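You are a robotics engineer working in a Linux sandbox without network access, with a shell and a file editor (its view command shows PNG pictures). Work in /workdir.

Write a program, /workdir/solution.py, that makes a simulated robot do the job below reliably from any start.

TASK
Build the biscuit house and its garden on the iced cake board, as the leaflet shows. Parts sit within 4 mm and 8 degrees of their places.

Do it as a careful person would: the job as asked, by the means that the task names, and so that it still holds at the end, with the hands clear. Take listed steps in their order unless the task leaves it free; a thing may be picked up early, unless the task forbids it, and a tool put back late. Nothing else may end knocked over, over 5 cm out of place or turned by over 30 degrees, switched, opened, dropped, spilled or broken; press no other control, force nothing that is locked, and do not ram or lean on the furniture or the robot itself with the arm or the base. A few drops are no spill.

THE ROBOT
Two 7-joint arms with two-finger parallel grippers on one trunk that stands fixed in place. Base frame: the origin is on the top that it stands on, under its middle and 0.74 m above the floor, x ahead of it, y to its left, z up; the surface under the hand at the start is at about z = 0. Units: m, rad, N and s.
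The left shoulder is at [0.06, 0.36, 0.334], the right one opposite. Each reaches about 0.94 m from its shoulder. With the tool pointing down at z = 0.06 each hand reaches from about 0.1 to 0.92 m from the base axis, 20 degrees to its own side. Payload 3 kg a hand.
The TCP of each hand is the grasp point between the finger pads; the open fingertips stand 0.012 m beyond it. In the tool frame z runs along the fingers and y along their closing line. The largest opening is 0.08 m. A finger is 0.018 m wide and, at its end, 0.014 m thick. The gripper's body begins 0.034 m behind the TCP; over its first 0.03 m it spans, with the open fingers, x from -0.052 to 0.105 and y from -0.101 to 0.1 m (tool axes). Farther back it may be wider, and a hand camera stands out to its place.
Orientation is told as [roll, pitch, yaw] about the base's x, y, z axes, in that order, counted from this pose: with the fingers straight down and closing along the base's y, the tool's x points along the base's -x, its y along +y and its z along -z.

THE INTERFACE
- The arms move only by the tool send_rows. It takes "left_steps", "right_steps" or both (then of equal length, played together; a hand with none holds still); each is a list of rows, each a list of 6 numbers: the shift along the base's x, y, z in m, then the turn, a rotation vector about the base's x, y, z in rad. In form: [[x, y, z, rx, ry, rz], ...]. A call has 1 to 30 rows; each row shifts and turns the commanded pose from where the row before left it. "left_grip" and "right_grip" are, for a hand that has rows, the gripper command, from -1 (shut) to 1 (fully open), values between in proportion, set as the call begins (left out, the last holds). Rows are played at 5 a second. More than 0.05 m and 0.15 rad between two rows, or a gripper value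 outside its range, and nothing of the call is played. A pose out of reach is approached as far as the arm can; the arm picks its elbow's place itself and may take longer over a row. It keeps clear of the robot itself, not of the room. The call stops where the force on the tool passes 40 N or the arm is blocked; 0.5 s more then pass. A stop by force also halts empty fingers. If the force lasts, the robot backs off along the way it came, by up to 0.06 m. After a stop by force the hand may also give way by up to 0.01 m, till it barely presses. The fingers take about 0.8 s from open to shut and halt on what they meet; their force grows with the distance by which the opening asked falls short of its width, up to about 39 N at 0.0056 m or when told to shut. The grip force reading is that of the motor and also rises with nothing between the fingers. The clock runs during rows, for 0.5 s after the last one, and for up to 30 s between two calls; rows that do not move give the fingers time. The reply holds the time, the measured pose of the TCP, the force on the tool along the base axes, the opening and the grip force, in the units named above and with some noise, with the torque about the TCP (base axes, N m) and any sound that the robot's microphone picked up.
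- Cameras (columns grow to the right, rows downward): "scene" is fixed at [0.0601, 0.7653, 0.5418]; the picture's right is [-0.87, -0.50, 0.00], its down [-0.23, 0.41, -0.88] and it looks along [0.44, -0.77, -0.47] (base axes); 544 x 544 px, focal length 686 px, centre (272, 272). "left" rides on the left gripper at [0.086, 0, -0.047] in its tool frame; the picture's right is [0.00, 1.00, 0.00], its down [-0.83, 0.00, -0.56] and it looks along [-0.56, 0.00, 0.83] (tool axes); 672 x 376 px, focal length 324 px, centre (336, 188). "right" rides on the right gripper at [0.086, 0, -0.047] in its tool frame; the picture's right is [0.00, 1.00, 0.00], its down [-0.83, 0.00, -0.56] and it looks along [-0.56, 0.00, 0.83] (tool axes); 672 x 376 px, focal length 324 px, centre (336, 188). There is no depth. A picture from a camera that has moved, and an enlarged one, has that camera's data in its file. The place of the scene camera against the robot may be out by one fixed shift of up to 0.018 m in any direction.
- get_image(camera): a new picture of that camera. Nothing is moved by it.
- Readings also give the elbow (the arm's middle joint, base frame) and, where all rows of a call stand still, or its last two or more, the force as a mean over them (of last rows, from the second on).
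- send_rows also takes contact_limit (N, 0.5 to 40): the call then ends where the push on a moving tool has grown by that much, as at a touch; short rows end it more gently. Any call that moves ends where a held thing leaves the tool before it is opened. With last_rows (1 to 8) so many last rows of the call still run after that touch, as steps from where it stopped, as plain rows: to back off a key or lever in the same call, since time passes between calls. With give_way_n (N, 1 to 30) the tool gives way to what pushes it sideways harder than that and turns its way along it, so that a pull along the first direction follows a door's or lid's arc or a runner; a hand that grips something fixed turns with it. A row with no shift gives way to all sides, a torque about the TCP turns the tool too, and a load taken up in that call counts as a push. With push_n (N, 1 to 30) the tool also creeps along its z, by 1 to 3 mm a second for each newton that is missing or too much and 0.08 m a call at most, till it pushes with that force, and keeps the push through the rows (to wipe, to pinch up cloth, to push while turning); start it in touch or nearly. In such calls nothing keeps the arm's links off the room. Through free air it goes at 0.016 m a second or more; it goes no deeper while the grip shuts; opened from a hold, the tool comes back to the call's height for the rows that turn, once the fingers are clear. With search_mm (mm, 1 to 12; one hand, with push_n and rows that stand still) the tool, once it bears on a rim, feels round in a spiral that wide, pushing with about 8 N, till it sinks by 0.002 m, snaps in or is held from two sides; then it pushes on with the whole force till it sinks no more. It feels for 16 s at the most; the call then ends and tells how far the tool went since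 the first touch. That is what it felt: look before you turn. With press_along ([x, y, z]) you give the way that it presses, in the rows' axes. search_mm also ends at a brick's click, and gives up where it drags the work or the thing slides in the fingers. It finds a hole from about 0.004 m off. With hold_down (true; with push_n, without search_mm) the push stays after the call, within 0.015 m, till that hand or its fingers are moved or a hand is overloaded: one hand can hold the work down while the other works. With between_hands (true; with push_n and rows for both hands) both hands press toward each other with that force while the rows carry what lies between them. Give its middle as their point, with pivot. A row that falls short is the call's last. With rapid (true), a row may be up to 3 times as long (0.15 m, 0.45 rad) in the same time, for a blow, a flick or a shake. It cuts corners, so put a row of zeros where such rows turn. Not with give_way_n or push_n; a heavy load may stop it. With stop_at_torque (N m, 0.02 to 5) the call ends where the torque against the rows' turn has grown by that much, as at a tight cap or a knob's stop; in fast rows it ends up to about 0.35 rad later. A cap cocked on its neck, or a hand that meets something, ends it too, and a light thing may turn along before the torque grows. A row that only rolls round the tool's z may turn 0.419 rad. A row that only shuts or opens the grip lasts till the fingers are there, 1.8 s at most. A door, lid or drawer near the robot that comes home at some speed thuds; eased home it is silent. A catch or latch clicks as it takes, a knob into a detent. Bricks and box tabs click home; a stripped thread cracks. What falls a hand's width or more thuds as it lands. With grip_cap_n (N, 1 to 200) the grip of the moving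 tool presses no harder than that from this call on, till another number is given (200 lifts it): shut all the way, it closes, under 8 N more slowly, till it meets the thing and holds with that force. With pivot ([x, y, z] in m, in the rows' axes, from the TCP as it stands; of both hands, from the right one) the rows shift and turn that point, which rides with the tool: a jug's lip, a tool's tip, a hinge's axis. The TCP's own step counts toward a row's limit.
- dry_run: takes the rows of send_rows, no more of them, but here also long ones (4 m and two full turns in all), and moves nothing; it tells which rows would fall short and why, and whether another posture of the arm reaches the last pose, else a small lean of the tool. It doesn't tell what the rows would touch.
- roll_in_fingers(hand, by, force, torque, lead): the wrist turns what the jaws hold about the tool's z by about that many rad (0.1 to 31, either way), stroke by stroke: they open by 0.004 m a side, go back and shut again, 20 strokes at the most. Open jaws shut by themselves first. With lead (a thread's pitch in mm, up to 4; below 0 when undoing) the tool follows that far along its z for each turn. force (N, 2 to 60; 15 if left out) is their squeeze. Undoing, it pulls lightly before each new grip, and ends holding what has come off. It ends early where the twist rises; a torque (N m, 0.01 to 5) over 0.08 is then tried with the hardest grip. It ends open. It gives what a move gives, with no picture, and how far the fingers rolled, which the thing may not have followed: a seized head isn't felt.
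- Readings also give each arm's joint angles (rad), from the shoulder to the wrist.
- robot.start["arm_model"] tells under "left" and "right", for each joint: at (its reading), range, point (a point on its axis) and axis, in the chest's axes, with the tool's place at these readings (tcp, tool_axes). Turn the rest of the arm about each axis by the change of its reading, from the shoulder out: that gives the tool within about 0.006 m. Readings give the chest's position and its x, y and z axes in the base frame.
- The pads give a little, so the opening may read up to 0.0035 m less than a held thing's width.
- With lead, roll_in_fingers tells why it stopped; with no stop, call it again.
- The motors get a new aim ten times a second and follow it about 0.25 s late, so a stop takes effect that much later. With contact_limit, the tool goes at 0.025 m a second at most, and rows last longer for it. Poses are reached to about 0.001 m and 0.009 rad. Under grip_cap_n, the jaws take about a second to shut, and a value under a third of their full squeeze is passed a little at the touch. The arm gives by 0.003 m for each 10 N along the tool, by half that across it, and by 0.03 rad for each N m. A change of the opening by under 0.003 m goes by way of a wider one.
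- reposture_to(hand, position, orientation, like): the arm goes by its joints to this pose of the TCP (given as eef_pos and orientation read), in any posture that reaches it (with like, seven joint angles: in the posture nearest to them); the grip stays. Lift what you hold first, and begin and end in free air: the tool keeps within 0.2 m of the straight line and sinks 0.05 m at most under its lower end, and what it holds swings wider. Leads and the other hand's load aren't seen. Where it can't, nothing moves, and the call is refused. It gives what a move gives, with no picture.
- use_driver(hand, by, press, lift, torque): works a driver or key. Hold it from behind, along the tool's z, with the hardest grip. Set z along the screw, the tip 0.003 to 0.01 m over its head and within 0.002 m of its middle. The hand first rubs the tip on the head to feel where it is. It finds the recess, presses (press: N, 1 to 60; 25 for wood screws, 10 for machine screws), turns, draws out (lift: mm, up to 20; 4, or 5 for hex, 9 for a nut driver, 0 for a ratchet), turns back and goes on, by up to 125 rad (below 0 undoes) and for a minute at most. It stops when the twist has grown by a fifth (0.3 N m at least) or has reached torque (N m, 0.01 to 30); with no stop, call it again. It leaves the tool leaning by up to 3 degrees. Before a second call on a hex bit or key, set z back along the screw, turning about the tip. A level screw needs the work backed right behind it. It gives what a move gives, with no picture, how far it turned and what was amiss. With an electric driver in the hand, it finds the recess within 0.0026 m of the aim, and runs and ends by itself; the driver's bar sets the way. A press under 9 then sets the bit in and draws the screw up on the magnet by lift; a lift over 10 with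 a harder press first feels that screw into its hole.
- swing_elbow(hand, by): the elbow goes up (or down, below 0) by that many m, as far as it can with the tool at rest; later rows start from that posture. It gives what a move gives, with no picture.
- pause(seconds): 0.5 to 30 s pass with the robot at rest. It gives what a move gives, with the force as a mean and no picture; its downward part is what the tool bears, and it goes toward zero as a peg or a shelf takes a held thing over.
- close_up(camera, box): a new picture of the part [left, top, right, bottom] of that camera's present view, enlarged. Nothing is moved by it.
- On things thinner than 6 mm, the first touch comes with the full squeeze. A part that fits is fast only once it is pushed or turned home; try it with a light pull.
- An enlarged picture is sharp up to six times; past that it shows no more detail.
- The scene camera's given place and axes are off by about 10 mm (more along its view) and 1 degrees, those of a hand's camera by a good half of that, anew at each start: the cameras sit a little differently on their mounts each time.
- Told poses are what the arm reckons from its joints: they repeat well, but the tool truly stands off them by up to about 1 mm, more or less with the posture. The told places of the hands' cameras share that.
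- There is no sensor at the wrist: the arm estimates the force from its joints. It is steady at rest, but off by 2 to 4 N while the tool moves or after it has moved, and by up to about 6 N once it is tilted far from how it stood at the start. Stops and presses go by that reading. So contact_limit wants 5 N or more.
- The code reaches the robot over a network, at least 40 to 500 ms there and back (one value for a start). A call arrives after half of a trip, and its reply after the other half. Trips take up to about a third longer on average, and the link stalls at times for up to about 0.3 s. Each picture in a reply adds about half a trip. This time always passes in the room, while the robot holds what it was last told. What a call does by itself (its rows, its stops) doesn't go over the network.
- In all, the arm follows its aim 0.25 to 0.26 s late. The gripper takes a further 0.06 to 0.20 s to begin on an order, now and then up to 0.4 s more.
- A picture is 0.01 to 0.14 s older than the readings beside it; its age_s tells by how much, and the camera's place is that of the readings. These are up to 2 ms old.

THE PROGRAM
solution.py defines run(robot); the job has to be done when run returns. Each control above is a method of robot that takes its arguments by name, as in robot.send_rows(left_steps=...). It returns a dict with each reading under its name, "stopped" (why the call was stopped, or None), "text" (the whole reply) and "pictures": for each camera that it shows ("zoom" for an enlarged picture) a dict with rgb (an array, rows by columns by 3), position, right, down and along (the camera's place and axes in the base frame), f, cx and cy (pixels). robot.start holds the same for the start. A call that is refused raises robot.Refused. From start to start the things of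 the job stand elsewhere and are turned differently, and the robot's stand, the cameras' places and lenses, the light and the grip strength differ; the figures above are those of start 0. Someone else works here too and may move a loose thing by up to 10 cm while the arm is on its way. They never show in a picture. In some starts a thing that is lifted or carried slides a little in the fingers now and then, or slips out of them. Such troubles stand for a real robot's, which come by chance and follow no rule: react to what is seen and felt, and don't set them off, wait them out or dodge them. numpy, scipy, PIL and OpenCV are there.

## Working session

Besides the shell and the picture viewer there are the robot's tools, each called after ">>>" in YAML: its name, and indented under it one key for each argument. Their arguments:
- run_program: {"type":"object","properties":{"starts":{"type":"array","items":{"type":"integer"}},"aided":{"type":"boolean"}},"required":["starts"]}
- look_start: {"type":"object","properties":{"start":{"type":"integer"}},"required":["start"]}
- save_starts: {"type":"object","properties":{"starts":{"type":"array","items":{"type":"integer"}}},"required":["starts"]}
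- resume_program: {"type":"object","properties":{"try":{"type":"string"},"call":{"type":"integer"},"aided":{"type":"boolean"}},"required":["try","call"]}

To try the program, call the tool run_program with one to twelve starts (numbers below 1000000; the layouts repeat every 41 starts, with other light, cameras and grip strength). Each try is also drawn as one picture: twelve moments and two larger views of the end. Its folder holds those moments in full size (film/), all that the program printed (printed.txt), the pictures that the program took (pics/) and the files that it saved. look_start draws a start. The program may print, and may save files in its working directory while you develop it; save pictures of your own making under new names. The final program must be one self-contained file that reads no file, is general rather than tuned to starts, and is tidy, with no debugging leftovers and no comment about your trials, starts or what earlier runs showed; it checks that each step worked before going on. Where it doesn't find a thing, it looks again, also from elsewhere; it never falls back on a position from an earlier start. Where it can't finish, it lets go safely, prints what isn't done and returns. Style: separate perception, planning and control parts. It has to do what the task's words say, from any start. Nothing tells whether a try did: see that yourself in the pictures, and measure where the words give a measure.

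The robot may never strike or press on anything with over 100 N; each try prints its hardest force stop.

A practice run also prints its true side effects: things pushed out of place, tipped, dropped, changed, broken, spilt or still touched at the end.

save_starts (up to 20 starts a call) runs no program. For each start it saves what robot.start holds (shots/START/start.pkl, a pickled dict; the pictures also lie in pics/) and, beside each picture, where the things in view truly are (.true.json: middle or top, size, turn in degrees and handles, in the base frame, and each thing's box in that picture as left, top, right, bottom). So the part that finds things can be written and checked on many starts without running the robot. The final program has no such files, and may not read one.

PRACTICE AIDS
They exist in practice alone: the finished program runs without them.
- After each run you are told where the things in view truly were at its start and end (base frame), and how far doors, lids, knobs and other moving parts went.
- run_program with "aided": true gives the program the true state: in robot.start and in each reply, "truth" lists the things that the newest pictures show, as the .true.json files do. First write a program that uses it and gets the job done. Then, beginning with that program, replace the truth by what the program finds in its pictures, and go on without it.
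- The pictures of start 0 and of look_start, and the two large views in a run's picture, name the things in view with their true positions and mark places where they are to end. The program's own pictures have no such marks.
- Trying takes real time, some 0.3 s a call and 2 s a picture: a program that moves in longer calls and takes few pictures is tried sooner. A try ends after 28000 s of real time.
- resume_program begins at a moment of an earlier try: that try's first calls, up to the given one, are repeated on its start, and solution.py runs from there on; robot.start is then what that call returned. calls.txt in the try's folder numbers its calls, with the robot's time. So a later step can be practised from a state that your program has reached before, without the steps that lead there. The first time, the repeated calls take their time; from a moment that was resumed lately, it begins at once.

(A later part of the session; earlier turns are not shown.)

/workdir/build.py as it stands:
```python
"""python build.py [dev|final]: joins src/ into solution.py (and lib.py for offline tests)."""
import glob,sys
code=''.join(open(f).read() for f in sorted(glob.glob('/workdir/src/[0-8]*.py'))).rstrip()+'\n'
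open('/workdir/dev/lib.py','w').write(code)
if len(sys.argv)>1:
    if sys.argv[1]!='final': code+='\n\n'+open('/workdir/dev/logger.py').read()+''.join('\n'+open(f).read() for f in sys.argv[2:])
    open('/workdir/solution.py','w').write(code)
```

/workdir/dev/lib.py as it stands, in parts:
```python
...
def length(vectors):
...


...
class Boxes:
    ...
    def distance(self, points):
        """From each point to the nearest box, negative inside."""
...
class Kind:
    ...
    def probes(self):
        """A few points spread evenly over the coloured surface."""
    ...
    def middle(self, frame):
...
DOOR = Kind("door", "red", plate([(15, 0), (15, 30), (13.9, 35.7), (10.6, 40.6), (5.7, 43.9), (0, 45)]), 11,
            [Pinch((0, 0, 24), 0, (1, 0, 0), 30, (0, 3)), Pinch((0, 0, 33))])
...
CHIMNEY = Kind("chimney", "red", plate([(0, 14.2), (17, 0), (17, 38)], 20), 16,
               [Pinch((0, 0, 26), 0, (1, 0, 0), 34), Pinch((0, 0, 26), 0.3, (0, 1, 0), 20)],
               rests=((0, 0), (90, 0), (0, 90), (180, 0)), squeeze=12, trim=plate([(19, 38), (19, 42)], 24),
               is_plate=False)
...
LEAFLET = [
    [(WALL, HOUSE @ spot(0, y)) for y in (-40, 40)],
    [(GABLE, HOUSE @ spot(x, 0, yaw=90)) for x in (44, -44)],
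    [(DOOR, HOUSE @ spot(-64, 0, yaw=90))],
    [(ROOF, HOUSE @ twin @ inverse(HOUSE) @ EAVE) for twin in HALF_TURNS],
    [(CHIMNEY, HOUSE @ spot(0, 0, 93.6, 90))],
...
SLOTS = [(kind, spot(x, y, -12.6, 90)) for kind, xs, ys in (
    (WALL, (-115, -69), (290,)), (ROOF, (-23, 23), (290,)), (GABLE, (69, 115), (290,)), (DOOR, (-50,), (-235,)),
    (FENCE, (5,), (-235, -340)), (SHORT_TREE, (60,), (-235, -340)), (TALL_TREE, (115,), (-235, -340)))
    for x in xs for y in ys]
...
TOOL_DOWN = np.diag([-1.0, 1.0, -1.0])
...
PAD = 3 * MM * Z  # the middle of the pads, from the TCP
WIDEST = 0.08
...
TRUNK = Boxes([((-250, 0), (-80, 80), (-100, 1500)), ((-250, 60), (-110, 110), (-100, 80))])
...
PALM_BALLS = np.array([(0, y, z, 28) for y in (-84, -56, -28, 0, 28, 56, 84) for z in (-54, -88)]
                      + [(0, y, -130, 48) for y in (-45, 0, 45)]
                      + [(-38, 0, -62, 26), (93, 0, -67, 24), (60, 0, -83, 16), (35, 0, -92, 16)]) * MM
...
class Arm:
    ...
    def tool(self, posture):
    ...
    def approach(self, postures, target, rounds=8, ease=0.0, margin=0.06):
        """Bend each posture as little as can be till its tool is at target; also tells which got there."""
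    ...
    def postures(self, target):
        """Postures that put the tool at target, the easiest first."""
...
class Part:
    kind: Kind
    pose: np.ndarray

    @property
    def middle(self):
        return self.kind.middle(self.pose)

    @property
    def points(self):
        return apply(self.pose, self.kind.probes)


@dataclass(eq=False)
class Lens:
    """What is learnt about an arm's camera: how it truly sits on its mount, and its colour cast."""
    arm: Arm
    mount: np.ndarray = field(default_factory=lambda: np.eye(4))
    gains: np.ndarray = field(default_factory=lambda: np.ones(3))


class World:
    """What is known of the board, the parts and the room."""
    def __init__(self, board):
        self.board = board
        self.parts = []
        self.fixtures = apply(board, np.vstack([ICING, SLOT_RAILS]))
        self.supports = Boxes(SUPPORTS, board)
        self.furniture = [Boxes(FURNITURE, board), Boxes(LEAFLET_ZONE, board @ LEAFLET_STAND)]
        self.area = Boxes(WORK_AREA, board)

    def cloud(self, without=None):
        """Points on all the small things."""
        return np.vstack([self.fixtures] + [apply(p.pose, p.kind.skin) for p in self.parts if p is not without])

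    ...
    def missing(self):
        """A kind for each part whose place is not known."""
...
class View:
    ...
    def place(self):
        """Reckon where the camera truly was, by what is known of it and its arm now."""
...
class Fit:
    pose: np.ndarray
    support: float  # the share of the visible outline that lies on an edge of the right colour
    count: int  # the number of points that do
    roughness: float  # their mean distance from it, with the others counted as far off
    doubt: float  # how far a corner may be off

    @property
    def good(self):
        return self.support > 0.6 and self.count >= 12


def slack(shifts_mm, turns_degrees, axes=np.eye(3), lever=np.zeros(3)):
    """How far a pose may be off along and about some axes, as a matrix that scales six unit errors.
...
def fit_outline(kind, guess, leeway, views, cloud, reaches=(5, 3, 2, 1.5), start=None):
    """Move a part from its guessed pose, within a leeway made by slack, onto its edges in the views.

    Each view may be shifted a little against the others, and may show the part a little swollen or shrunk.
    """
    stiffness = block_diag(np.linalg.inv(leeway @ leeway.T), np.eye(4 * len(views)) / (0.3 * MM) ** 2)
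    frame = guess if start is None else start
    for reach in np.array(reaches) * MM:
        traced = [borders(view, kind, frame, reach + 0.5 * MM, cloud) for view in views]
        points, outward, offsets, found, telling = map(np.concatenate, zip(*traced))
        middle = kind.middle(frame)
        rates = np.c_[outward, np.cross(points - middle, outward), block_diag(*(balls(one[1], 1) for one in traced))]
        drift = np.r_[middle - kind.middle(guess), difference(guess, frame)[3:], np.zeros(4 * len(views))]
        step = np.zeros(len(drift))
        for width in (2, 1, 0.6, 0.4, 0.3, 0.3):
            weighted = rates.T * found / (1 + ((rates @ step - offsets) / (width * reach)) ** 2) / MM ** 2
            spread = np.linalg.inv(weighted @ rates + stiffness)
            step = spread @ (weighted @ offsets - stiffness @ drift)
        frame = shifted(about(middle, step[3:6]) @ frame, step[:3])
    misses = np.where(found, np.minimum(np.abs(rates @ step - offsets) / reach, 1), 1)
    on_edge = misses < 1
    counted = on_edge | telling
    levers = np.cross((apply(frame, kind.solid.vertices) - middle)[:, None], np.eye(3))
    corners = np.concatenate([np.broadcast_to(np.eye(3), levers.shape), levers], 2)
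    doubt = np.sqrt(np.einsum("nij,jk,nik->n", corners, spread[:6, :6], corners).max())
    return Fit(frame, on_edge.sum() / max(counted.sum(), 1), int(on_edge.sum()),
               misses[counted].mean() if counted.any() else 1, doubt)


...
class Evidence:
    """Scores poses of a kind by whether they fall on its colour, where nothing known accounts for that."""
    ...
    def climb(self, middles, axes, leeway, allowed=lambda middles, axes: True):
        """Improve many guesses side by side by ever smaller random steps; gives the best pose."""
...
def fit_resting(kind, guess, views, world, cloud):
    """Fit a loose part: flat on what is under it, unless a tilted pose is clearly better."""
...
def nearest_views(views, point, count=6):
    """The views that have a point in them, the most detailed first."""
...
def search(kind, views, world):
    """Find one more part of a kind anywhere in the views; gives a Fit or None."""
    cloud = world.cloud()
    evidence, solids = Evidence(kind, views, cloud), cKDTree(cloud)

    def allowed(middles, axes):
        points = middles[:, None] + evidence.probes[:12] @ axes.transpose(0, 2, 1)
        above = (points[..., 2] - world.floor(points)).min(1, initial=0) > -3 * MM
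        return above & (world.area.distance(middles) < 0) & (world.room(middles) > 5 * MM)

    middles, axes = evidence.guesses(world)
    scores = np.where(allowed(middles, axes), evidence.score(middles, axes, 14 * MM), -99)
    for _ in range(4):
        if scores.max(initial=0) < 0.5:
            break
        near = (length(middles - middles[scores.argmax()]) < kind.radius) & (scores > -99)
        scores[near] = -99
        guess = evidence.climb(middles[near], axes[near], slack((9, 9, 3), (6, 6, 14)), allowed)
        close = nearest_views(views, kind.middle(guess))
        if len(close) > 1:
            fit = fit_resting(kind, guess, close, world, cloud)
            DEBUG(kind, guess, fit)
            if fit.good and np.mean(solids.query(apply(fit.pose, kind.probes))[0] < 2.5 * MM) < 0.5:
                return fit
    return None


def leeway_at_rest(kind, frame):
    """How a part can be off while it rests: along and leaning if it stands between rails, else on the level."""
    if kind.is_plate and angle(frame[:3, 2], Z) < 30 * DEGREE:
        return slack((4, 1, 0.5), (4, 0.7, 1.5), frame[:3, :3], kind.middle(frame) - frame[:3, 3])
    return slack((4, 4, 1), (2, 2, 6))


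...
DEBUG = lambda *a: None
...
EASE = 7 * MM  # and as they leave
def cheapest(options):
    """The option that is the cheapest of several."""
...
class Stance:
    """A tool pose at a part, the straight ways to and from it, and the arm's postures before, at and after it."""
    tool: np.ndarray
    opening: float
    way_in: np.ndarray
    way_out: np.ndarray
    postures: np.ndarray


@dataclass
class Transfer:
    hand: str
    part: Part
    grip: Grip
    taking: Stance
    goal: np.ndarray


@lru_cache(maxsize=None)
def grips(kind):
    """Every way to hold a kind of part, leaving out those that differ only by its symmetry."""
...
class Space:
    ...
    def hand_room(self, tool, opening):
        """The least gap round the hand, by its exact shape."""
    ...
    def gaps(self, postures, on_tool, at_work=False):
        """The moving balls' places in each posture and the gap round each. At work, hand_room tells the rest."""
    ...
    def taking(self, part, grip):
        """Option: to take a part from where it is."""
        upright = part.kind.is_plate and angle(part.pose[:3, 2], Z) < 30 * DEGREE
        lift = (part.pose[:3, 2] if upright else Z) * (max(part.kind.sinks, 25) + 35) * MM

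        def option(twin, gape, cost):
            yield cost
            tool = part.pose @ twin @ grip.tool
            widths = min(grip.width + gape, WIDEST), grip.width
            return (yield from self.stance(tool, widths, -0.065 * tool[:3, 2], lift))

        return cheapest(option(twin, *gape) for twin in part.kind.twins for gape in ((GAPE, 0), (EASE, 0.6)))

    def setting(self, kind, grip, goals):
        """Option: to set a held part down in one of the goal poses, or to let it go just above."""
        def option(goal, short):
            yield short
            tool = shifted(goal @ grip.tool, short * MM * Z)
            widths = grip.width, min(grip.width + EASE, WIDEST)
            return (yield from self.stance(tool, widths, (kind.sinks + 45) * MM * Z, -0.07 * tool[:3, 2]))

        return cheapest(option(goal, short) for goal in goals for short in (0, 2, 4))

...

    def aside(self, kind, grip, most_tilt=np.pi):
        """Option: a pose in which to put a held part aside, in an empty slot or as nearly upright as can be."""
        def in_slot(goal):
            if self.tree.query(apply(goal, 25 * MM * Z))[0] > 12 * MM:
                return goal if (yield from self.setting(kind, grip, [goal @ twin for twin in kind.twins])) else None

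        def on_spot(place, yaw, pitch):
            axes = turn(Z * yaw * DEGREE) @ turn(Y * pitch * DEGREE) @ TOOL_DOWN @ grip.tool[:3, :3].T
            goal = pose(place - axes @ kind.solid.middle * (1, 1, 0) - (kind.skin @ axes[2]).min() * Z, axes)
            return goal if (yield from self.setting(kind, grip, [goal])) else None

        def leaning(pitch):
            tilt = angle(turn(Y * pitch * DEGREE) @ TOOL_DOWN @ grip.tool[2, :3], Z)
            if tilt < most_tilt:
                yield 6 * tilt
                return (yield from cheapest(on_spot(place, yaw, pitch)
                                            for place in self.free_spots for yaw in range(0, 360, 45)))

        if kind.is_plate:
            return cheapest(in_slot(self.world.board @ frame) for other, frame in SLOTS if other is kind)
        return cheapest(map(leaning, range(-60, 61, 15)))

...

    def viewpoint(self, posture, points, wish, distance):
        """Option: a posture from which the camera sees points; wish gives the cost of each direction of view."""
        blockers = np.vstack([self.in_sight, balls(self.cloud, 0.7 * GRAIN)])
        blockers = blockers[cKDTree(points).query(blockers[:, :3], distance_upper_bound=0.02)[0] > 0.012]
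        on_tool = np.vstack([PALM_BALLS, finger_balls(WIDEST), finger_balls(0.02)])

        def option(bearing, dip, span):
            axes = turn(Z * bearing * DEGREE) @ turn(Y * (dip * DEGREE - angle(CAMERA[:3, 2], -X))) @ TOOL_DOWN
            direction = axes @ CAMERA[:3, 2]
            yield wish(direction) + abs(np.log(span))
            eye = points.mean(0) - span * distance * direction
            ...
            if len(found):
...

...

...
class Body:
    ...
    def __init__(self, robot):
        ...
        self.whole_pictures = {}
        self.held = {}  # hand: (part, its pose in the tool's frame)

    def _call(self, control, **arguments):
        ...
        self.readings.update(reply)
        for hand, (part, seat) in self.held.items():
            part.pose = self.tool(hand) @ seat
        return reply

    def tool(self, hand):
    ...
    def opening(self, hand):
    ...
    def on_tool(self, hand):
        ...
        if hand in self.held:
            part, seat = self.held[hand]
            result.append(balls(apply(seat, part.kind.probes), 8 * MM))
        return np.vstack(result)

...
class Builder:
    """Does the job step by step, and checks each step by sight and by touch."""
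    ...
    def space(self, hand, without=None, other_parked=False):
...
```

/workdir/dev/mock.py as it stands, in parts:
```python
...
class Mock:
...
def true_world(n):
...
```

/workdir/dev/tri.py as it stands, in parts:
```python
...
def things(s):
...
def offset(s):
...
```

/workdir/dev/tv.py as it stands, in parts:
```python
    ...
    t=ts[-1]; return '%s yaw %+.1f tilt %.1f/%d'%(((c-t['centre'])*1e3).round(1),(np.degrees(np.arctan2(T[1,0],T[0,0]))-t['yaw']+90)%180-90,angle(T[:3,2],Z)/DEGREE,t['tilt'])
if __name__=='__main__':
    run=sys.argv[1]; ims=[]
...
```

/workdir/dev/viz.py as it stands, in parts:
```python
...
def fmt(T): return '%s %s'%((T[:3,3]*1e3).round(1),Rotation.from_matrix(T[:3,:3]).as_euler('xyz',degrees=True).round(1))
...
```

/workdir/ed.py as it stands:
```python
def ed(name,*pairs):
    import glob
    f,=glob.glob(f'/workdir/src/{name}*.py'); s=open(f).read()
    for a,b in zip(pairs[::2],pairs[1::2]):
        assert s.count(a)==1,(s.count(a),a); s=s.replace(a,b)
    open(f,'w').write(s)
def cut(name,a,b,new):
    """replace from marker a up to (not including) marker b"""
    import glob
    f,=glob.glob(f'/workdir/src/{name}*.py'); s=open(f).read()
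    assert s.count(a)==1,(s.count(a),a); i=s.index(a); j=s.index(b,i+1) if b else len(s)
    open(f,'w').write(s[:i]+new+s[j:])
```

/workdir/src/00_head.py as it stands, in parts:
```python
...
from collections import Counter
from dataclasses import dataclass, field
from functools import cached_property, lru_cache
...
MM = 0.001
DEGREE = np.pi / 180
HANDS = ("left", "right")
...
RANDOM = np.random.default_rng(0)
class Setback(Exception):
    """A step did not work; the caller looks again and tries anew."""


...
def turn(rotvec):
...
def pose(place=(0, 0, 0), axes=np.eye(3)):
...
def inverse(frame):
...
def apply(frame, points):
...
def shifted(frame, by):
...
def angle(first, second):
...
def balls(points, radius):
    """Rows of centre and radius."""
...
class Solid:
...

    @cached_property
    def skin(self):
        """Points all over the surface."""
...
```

```bash
cd /workdir; cat > /tmp/e.py <<'E'
from ed import *
ed('00','''    """A step did not work; the caller looks again and tries anew."""
''','''    """A step did not work; the caller looks again and tries anew. lost is a part that went missing in it."""

    def __init__(self, why, lost=None):
        super().__init__(why)
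        self.lost = lost
''')
ed('30','''    @property
    def points(self):
        return apply(self.pose, self.kind.probes)
''','''    @property
    def points(self):
        return apply(self.pose, self.kind.probes)

    @property
    def skin(self):
        return apply(self.pose, self.kind.skin)

    @property
    def stands(self):
        """Whether it is a plate on its foot."""
        return self.kind.is_plate and angle(self.pose[:3, 2], Z) < 30 * DEGREE

    def is_at(self, frame, within):
        return np.less(self.kind.offset(self.pose, frame), within).all()
''',
'''        self.parts = []
        self.fixtures''','''        self.parts = []
        self.steps = [[Part(kind, board @ frame) for kind, frame in step] for step in LEAFLET]
        self.places = [place for step in self.steps for place in step]
        self.slots = [Part(kind, board @ frame) for kind, frame in SLOTS]
        self.fixtures''',
'''[apply(p.pose, p.kind.skin) for p in self.parts if p is not without])''','''[part.skin for part in self.parts if part is not without])''',
'''    support: float  # the share of the visible outline that lies on an edge of the right colour
    count: int  # the number of points that do
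    roughness: float  # their mean distance from it, with the others counted as far off
    doubt: float  # how far a corner may be off

    @property
    def good(self):
        return self.support > 0.6 and self.count >= 12
''','''    count: int  # the number of points on the visible outline that lie on an edge of the right colour
    missed: int  # and the number that do not
    roughness: float  # their mean distance from it, from 0 to 1 for those that missed
    doubt: float  # how far a corner may be off

    @property
    def support(self):
        return self.count / max(self.count + self.missed, 1)

    @property
    def good(self):
        return self.support > 0.6 and self.count >= 12

    @property
    def certain(self):
        return self.good and self.roughness < 0.3 and self.doubt < 1.5 * MM

    @property
    def refuted(self):
        return self.support < 0.45 and self.missed >= 12
''',
'''    return Fit(frame, on_edge.sum() / max(counted.sum(), 1), int(on_edge.sum()),
               misses[counted].mean() if counted.any() else 1, doubt)''',
'''    return Fit(frame, on_edge.sum(), (telling & ~on_edge).sum(), misses[counted].mean() if counted.any() else 1, doubt)''',
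'''            DEBUG(kind, guess, fit)
''','')
cut('30','def leeway_at_rest',None,'''def leeway_at_rest(part):
    """How a part can be off while it rests: along and leaning if it stands between rails, else on the level."""
    if part.stands:
        return slack((4, 1, 0.5), (4, 0.7, 1.5), part.pose[:3, :3], part.middle - part.pose[:3, 3])
    return slack((4, 4, 1), (2, 2, 6))


def leeway_in_hand(part, tool):
    """How a held part can be off: it slides and turns between the pads."""
    return slack((2, 0.5, 2), (1.2, 3, 1.2), tool[:3, :3], part.middle - apply(tool, PAD))


def track(kind, guess, leeway, views, cloud):
    """Fit a part that should be near a guessed pose, also if it has slid or tipped somewhat."""
    fit = fit_outline(kind, guess, leeway, views, cloud)
    if fit.support > 0.85:
        return fit
    steps = RANDOM.normal(size=(900, 6)) * RANDOM.uniform(1, 4, (900, 1)) @ leeway.T
    found = Evidence(kind, views, cloud).climb(kind.middle(guess) + steps[:, :3], turn(steps[:, 3:]) @ guess[:3, :3], leeway)
    other = fit_outline(kind, guess, 3 * leeway, views, cloud, start=found)
    return other if other.count * other.support > 1.15 * fit.count * fit.support else fit


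def refit(part, views, world):
    """Fit a resting part anew; a loose one may lie some other way than it seemed to."""
    cloud = world.cloud(part)
    if not part.stands and part.middle[2] < world.board[2, 3] + 0.04:
        return fit_resting(part.kind, part.pose, views, world, cloud)
    return track(part.kind, part.pose, leeway_at_rest(part), views, cloud)


def check_slots(views, world):
    """Add to the world the parts that the views show in the tray's slots."""
    expected = World(world.board)
    expected.parts = expected.slots
    for part in expected.parts:
        close = nearest_views(views, part.middle)
        if close and (fit := refit(part, close, expected)).support > 0.45:
            world.parts.append(Part(part.kind, fit.pose))


def take_stock(views, world):
    """Add to the world the missing parts that the views show, the large ones first."""
    for kind in sorted(world.missing(), key=lambda kind: -len(kind.skin)):
        if fit := search(kind, views, world):
            world.parts.append(Part(kind, fit.pose))


def seems_moved(part, views, world):
    """Whether the views speak against a part's being where it was."""
    close = nearest_views(views, part.middle)
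    fit = close and fit_outline(part.kind, part.pose, leeway_at_rest(part), close, world.cloud(part))
    return bool(fit) and (fit.missed >= 12 and not fit.good or not part.is_at(fit.pose, (2.5 * MM, 4 * DEGREE)))
''')
ed('30','''

    @property
    def refuted(self):
        return self.support < 0.45 and self.missed >= 12
''','\n')
ed('50','''        for hand, (part, seat) in self.held.items():
            part.pose = self.tool(hand) @ seat
        return reply
''','''        for hand, (part, grip) in list(self.held.items()):
            part.pose = self.tool(hand) @ inverse(grip.tool)
            if self.opening(hand) < 0.35 * grip.width:
                del self.held[hand]
                raise Setback("it slipped out of the fingers", part)
        return reply
''','''# hand: (part, its pose in the tool's frame)''','''# hand: (part, grip)''',
'''            part, seat = self.held[hand]
            result.append(balls(apply(seat, part.kind.probes), 8 * MM))''','''            part, grip = self.held[hand]
            result.append(balls(apply(inverse(grip.tool), part.kind.probes), 8 * MM))''')
E
python - < /tmp/e.py; python build.py; cat > /tmp/p.py <<'E'
import sys,time; sys.path.insert(0,'/workdir/dev')
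from mock import *
for n in (5,7,11,16):
    print(n,tri.offset(n))
    for t in tri.things(n):
        if 'gum' in t['name'] or 'chim' in t['name']: print('  ',t['name'],t['centre'],t['yaw'],t['tilt'])
E
python /tmp/p.py; cat dev/tri.py | head -40
```

```text
5 [-0.05 -0.1   0.  ]
   biscuit chimney [0.094, -0.238, 0.021] -80.0 0
   yellow gumdrop [0.477, -0.35, 0.01] -173.0 0
   purple gumdrop [0.487, -0.282, 0.01] -49.0 0
7 [0. 0. 0.]
   biscuit chimney [0.192, -0.266, 0.021] -82.0 0
   yellow gumdrop [0.55, -0.24, 0.009] -82.0 96
   purple gumdrop [0.169, -0.139, 0.01] 49.0 0
11 [ 0.  -0.2  0. ]
   biscuit chimney [0.502, -0.64, 0.021] 146.0 0
   yellow gumdrop [0.553, -0.575, 0.01] 165.0 0
   orange gumdrop [0.19, -0.336, 0.009] -146.0 122
16 [ 0.  -0.1  0. ]
   biscuit chimney [0.513, -0.398, 0.025] -125.0 17
   yellow gumdrop [0.522, -0.344, 0.01] 151.0 0
   purple gumdrop [0.521, -0.214, 0.01] -180.0 0
import numpy as np,pickle,json,glob
def start(s): return pickle.load(open(f'/workdir/shots/{s}/start.pkl','rb'))
def things(s):
    th={}
    for f in glob.glob(f'/workdir/shots/{s}/pics/*.true.json'):
        for t in json.load(open(f))['things']: th[(t['name'],tuple(t['centre']))]=t
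    return list(th.values())
def offset(s):
    g=[t['centre'] for t in things(s) if t['name']=='biscuit gable']; g=max(g); return np.array([g[0]-0.47,g[1]-0.285,0])
def ray(p,u,v):
    d=p['right']*(u-p['cx'])/p['f']+p['down']*(v-p['cy'])/p['f']+p['along'];return d/np.linalg.norm(d)
def proj(p,X):
    d=np.atleast_2d(X)-p['position'];z=d@p['along'];return np.c_[p['cx']+p['f']*(d@p['right'])/z,p['cy']+p['f']*(d@p['down'])/z],z
def hit(s,u,v,ax,val):
    p=start(s)['pictures']['scene'];d=ray(p,u,v);c=p['position']-offset(s);return np.round(c+d*(val-c[ax])/d[ax],3)
```

```bash
cd /workdir; cat > /tmp/e.py <<'E'
from ed import *
ed('40','''    postures: np.ndarray


@dataclass
class Transfer:
    hand: str
    part: Part
    grip: Grip
    taking: Stance
    goal: np.ndarray
''','''    postures: np.ndarray
    goal: np.ndarray = None  # where a part that is let go there comes to rest


@dataclass
class Transfer:
    hand: str
    part: Part
    grip: Grip
    taking: Stance
    place: Part = None  # without one, the part is to be put aside
''',
'''        upright = part.kind.is_plate and angle(part.pose[:3, 2], Z) < 30 * DEGREE
        lift = (part.pose[:3, 2] if upright else Z)''','''        lift = (part.pose[:3, 2] if part.stands else Z)''')
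cut('40','    def setting(','    @cached_property\n    def free_spots','''    def setting(self, kind, grip, goal, twins=None):
        """Option: to set a held part down in a goal pose or in one that looks the same, or to let it go just above."""
        def option(twin, short):
            yield short
            tool = shifted(goal @ twin @ grip.tool, short * MM * Z)
            widths = grip.width, min(grip.width + EASE, WIDEST)
            stance = yield from self.stance(tool, widths, (kind.sinks + 45) * MM * Z, -0.07 * tool[:3, 2])
            return stance and replace(stance, goal=goal @ twin)

        return cheapest(option(twin, short) for twin in twins or kind.twins for short in (0, 2, 4))

    def transfer(self, part, grip, place):
        """Option: to take a part and set it down in its place with one grip."""
        tilt = max(min(angle((frame @ twin @ grip.tool)[:3, 2], -Z) for twin in part.kind.twins)
                   for frame in (part.pose, place.pose))
        if tilt > 95 * DEGREE:
            return None
        yield grip.cost + 0.5 * tilt ** 2
        if (yield from self.setting(part.kind, grip, place.pose)):
            taking = yield from self.taking(part, grip)
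            return taking and Transfer(self.arm.hand, part, grip, taking, place)

''')
cut('40','    def aside(','    def viewpoint(','''    def aside(self, kind, grip, suits=lambda goal: True):
        """Option: to put a held part aside in a pose that suits: in an empty slot, or as nearly upright as can be."""
        def in_slot(slot):
            yield slot.kind is not kind
            points = apply(slot.pose, kind.probes[kind.probes[:, 2] > 20 * MM])
            if self.tree.query(points)[0].min() > 8 * MM:
                stance = yield from self.setting(kind, grip, slot.pose)
                return stance if stance and suits(slot.pose) else None

        def on_spot(place, yaw, pitch):
            axes = turn(Z * yaw * DEGREE) @ turn(Y * pitch * DEGREE) @ TOOL_DOWN @ grip.tool[:3, :3].T
            goal = pose(place - axes @ kind.solid.middle * (1, 1, 0) - (kind.skin @ axes[2]).min() * Z, axes)
            stance = yield from self.setting(kind, grip, goal, [np.eye(4)])
            return stance if stance and suits(goal) else None

        def leaning(pitch):
            yield 6 * angle(turn(Y * pitch * DEGREE) @ TOOL_DOWN @ grip.tool[2, :3], Z)
            return (yield from cheapest(on_spot(place, yaw, pitch) for place in self.free_spots for yaw in range(0, 360, 45)))

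        return cheapest(map(in_slot, self.world.slots) if kind.is_plate else map(leaning, range(-60, 61, 15)))

    def regrip(self, part, grip, suits):
        """Option: to take a part and put it aside in a pose that suits."""
        yield grip.cost + 2 * angle(grip.tool[:3, 2], -Z)
        taking = yield from self.taking(part, grip)
        if taking and (yield from self.aside(part.kind, grip, suits)):
            return Transfer(self.arm.hand, part, grip, taking, suits=suits)

''')
ed('40','''    place: Part = None  # without one, the part is to be put aside
''','''    place: Part = None  # without one, the part is to be put aside
    suits: callable = None  # in a pose for which this holds
''')
ed('00','import dataclass, field','import dataclass, field, replace')
E
python - < /tmp/e.py; python build.py; cat > /tmp/p.py <<'E'
import sys,time; sys.path.insert(0,'/workdir/dev')
from mock import *
import collections
# why do stances fail?
def why(s,tool,widths,wi,wo):
    if angle(tool[:3,2],-Z)>95*DEGREE: return 'tilt'
    if s.hand_room(tool,max(widths))<.6e-3: return 'hand'
    if min(s.hand_room(shifted(tool,sh*w),wd) for sh in (.15,.4,.7,1) for wd,w in zip(widths,(wi,wo)))<.6e-3: return 'handway'
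    P=s.arm.postures(tool)[:8]
    if not len(P): return 'ik'
    (en,a),(ex,b)=(s.arm.approach(P,shifted(tool,w)) for w in (wi,wo))
    if not (a&b).any(): return 'ikway'
    g=s.gaps(np.vstack([en,P,ex]),PALM_BALLS,True)[1]; room=g.min(1).reshape(3,-1).min(0)
    if not (a&b&(room>5e-3)).any(): return 'arm'
    return 'OK'
def report(n,kind,idx,pi=0):
    m=Mock(n); b=Builder(m); W=b.world=true_world(n); done=[]
    for pl in W.places[:idx]:
        ps=[p for p in W.parts if p.kind is pl.kind and p not in done]
        if ps: ps[0].pose=pl.pose; done.append(ps[0])
    pl=W.places[idx]; p=[p for p in W.parts if p.kind is kind and p not in done][pi]; print(n,kind.name,fmt(p.pose))
    for h in HANDS:
        s=b.space(h,p,True); C=collections.Counter()
        for g in grips(kind):
            rank=['tilt','hand','handway','ik','ikway','arm','OK']
            t=max((why(s,T,(g.width+EASE,g.width),-.065*T[:3,2],Z*(max(kind.sinks,25)+35)*MM) for T in [p.pose@tw@g.tool for tw in kind.twins]),key=rank.index)
            u=max((why(s,T,(g.width,g.width+EASE),Z*(kind.sinks+45)*MM,-.07*T[:3,2]) for T in [shifted(pl.pose@tw@g.tool,.002*Z) for tw in kind.twins]),key=rank.index)
            if 'OK' in (t,u): print('  ',h,(g.tool[:3,3]*1e3).round(),g.tool[:3,2].round(2),'y',g.tool[:3,1].round(),t,u)
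if __name__=='__main__':
    report(5,DOOR,4); report(5,CHIMNEY,7)
E
python /tmp/p.py | sed -E 's/ +/ /g'
```

```text
5 door [ 255. -340. 10.] [ 0. 0. 90.]
 left [ 0. -1. 27.] [ 0. 0.5 -0.87] y [1. 0. 0.] arm OK
 left [ 0. -3. 29.] [ 0. 0.5 -0.87] y [1. 0. 0.] arm OK
 right [ 0. -1. 27.] [ 0. 0.5 -0.87] y [1. 0. 0.] arm OK
 right [ 0. -3. 29.] [ 0. 0.5 -0.87] y [1. 0. 0.] arm OK
 right [-1. 0. 36.] [ 0.26 0. -0.97] y [0. 1. 0.] OK hand
5 chimney [ 94. -238. 0.] [ 0. 0. -80.]
 left [ 0. 0. 29.] [ 0. 0. -1.] y [1. 0. 0.] arm OK
 left [ 0. -1. 29.] [ 0. 0.26 -0.97] y [1. 0. 0.] arm OK
 left [ 0. -1. 29.] [ 0. 0.5 -0.87] y [1. 0. 0.] arm OK
 left [ 0. -2. 28.] [ 0. 0.71 -0.71] y [1. 0. 0.] arm OK
 left [ 0. 2. 28.] [ 0. -0.71 -0.71] y [1. 0. 0.] hand OK
 left [ 0. 2. 29.] [ 0. -0.5 -0.87] y [1. 0. 0.] arm OK
 left [ 0. 1. 29.] [ 0. -0.26 -0.97] y [1. 0. 0.] arm OK
 left [ 0. 0. 29.] [ 0. 0. -1.] y [0. 1. 0.] arm OK
 left [ 1. 0. 29.] [-0.26 0. -0.97] y [0. 1. 0.] arm OK
 left [ 1. 0. 29.] [-0.5 0. -0.87] y [0. 1. 0.] arm OK
 left [ 2. 0. 28.] [-0.71 0. -0.71] y [0. 1. 0.] arm OK
 left [ 3. 0. 28.] [-0.87 0. -0.5 ] y [0. 1. 0.] ik OK
 left [ 3. 0. 27.] [-0.97 0. -0.26] y [0. 1. 0.] hand OK
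 left [-3. 0. 27.] [ 0.97 0. -0.26] y [0. 1. 0.] hand OK
 left [-3. 0. 28.] [ 0.87 0. -0.5 ] y [0. 1. 0.] hand OK
 left [-2. 0. 28.] [ 0.71 0. -0.71] y [0. 1. 0.] hand OK
 left [-2. 0. 29.] [ 0.5 0. -0.87] y [0. 1. 0.] arm OK
 left [-1. 0. 29.] [ 0.26 0. -0.97] y [0. 1. 0.] arm OK
 right [ 0. 0. 29.] [ 0. 0. -1.] y [1. 0. 0.] ik OK
 right [ 0. -1. 29.] [ 0. 0.26 -0.97] y [1. 0. 0.] ik OK
 right [ 0. -1. 29.] [ 0. 0.5 -0.87] y [1. 0. 0.] ikway OK
 right [ 0. -2. 28.] [ 0. 0.71 -0.71] y [1. 0. 0.] ik OK
 right [ 0. 2. 28.] [ 0. -0.71 -0.71] y [1. 0. 0.] hand OK
 right [ 0. 2. 29.] [ 0. -0.5 -0.87] y [1. 0. 0.] ik OK
 right [ 0. 1. 29.] [ 0. -0.26 -0.97] y [1. 0. 0.] ik OK
 right [ 0. 0. 29.] [ 0. 0. -1.] y [0. 1. 0.] ik OK
 right [ 1. 0. 29.] [-0.26 0. -0.97] y [0. 1. 0.] ik OK
 right [ 1. 0. 29.] [-0.5 0. -0.87] y [0. 1. 0.] ik OK
 right [ 2. 0. 28.] [-0.71 0. -0.71] y [0. 1. 0.] ik OK
 right [ 3. 0. 28.] [-0.87 0. -0.5 ] y [0. 1. 0.] arm OK
 right [ 3. 0. 27.] [-0.97 0. -0.26] y [0. 1. 0.] hand OK
 right [-3. 0. 27.] [ 0.97 0. -0.26] y [0. 1. 0.] hand OK
 right [-3. 0. 28.] [ 0.87 0. -0.5 ] y [0. 1. 0.] hand OK
 right [-2. 0. 28.] [ 0.71 0. -0.71] y [0. 1. 0.] hand OK
 right [-2. 0. 29.] [ 0.5 0. -0.87] y [0. 1. 0.] ik OK
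 right [-1. 0. 29.] [ 0.26 0. -0.97] y [0. 1. 0.] ik OK
```

```bash
cd /workdir; cp /tmp/p.py dev/why.py; cat > /tmp/p.py <<'E'
import sys,time; sys.path.insert(0,'/workdir/dev')
from mock import *
import lib
np.set_printoptions(suppress=True,linewidth=200)
m=Mock(5); b=Builder(m); W=b.world=true_world(5); p=[p for p in W.parts if p.kind is CHIMNEY][0]
for h in HANDS:
  s=b.space(h,p,True)
  for g in grips(CHIMNEY):
    for tw in CHIMNEY.twins:
        T=p.pose@tw@g.tool
        if angle(T[:3,2],-Z)>1.2 or s.hand_room(T,g.width+EASE)<.6e-3: continue
        P=s.arm.postures(T)[:8]
        if not len(P): continue
        c,gp=s.gaps(P,PALM_BALLS,True); i=gp.min(1).argmax(); j=gp[i].argmin(); pt=c[i,j]
        d=length(s.other_arm[:,:3]-pt)-s.other_arm[:,3]
        if gp[i,j]>-.03: print(h,Rotation.from_matrix(T[:3,:3]@TOOL_DOWN).as_euler('xyz',degrees=True).round(),P[i].round(1),'gap %.0f ball %d'%(gp[i,j]*1e3,j),pt.round(2),'trunk %.0f other %.0f(%d)'%(TRUNK.distance(pt[None])[0]*1e3,d.min()*1e3-20,d.argmin()))
print(s.arm.links)
E
python /tmp/p.py | sed -E 's/ +/ /g'
```

```text
left [ 0. 45. 100.] [ 0.7 0.8 0.7 2.1 -2.6 0.5 -1. ] gap -6 ball 29 [ 0.1 -0.25 0.14] trunk 161 other 18(1)
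left [ 0. -15. -80.] [ 1.5 0.6 0. 2.2 -0.3 0.1 0.4] gap -26 ball 0 [0.03 0.1 0.54] trunk 40 other 327(17)
right [ 0. 30. 10.] [-0.1 0.8 0.9 2.8 2.4 -0.4 -1.7] gap -25 ball 11 [ 0.14 -0.32 0.08] trunk 220 other 566(0)
right [ 0. 60. 100.] [ 1.2 0.4 0.2 2.8 -0.4 1. 0.1] gap -24 ball 26 [ 0.07 -0.12 0.09] trunk 24 other 373(0)
[0 0 0 0 1 1 1 1 1 1 1 2 2 4 4 4 4 4 4 4 5 5]
```

```bash
cd /workdir; ls runs/009_start5/film; python -c "
from PIL import Image
im=Image.open('runs/009_start5/film.png'); print(im.size)"
```

```text
00_0s.png
01_7s.png
02_19s.png
03_26s.png
04_31s.png
05_45s.png
06_51s.png
07_62s.png
08_67s.png
09_73s.png
10_85s.png
11_91s.png
(1280, 1000)
```

```bash
cd /workdir; python -c "
from PIL import Image
im=Image.open('runs/009_start5/film.png'); im.crop((0,520,1280,1000)).save('/tmp/a.png')"
```

```text
(no output)
```

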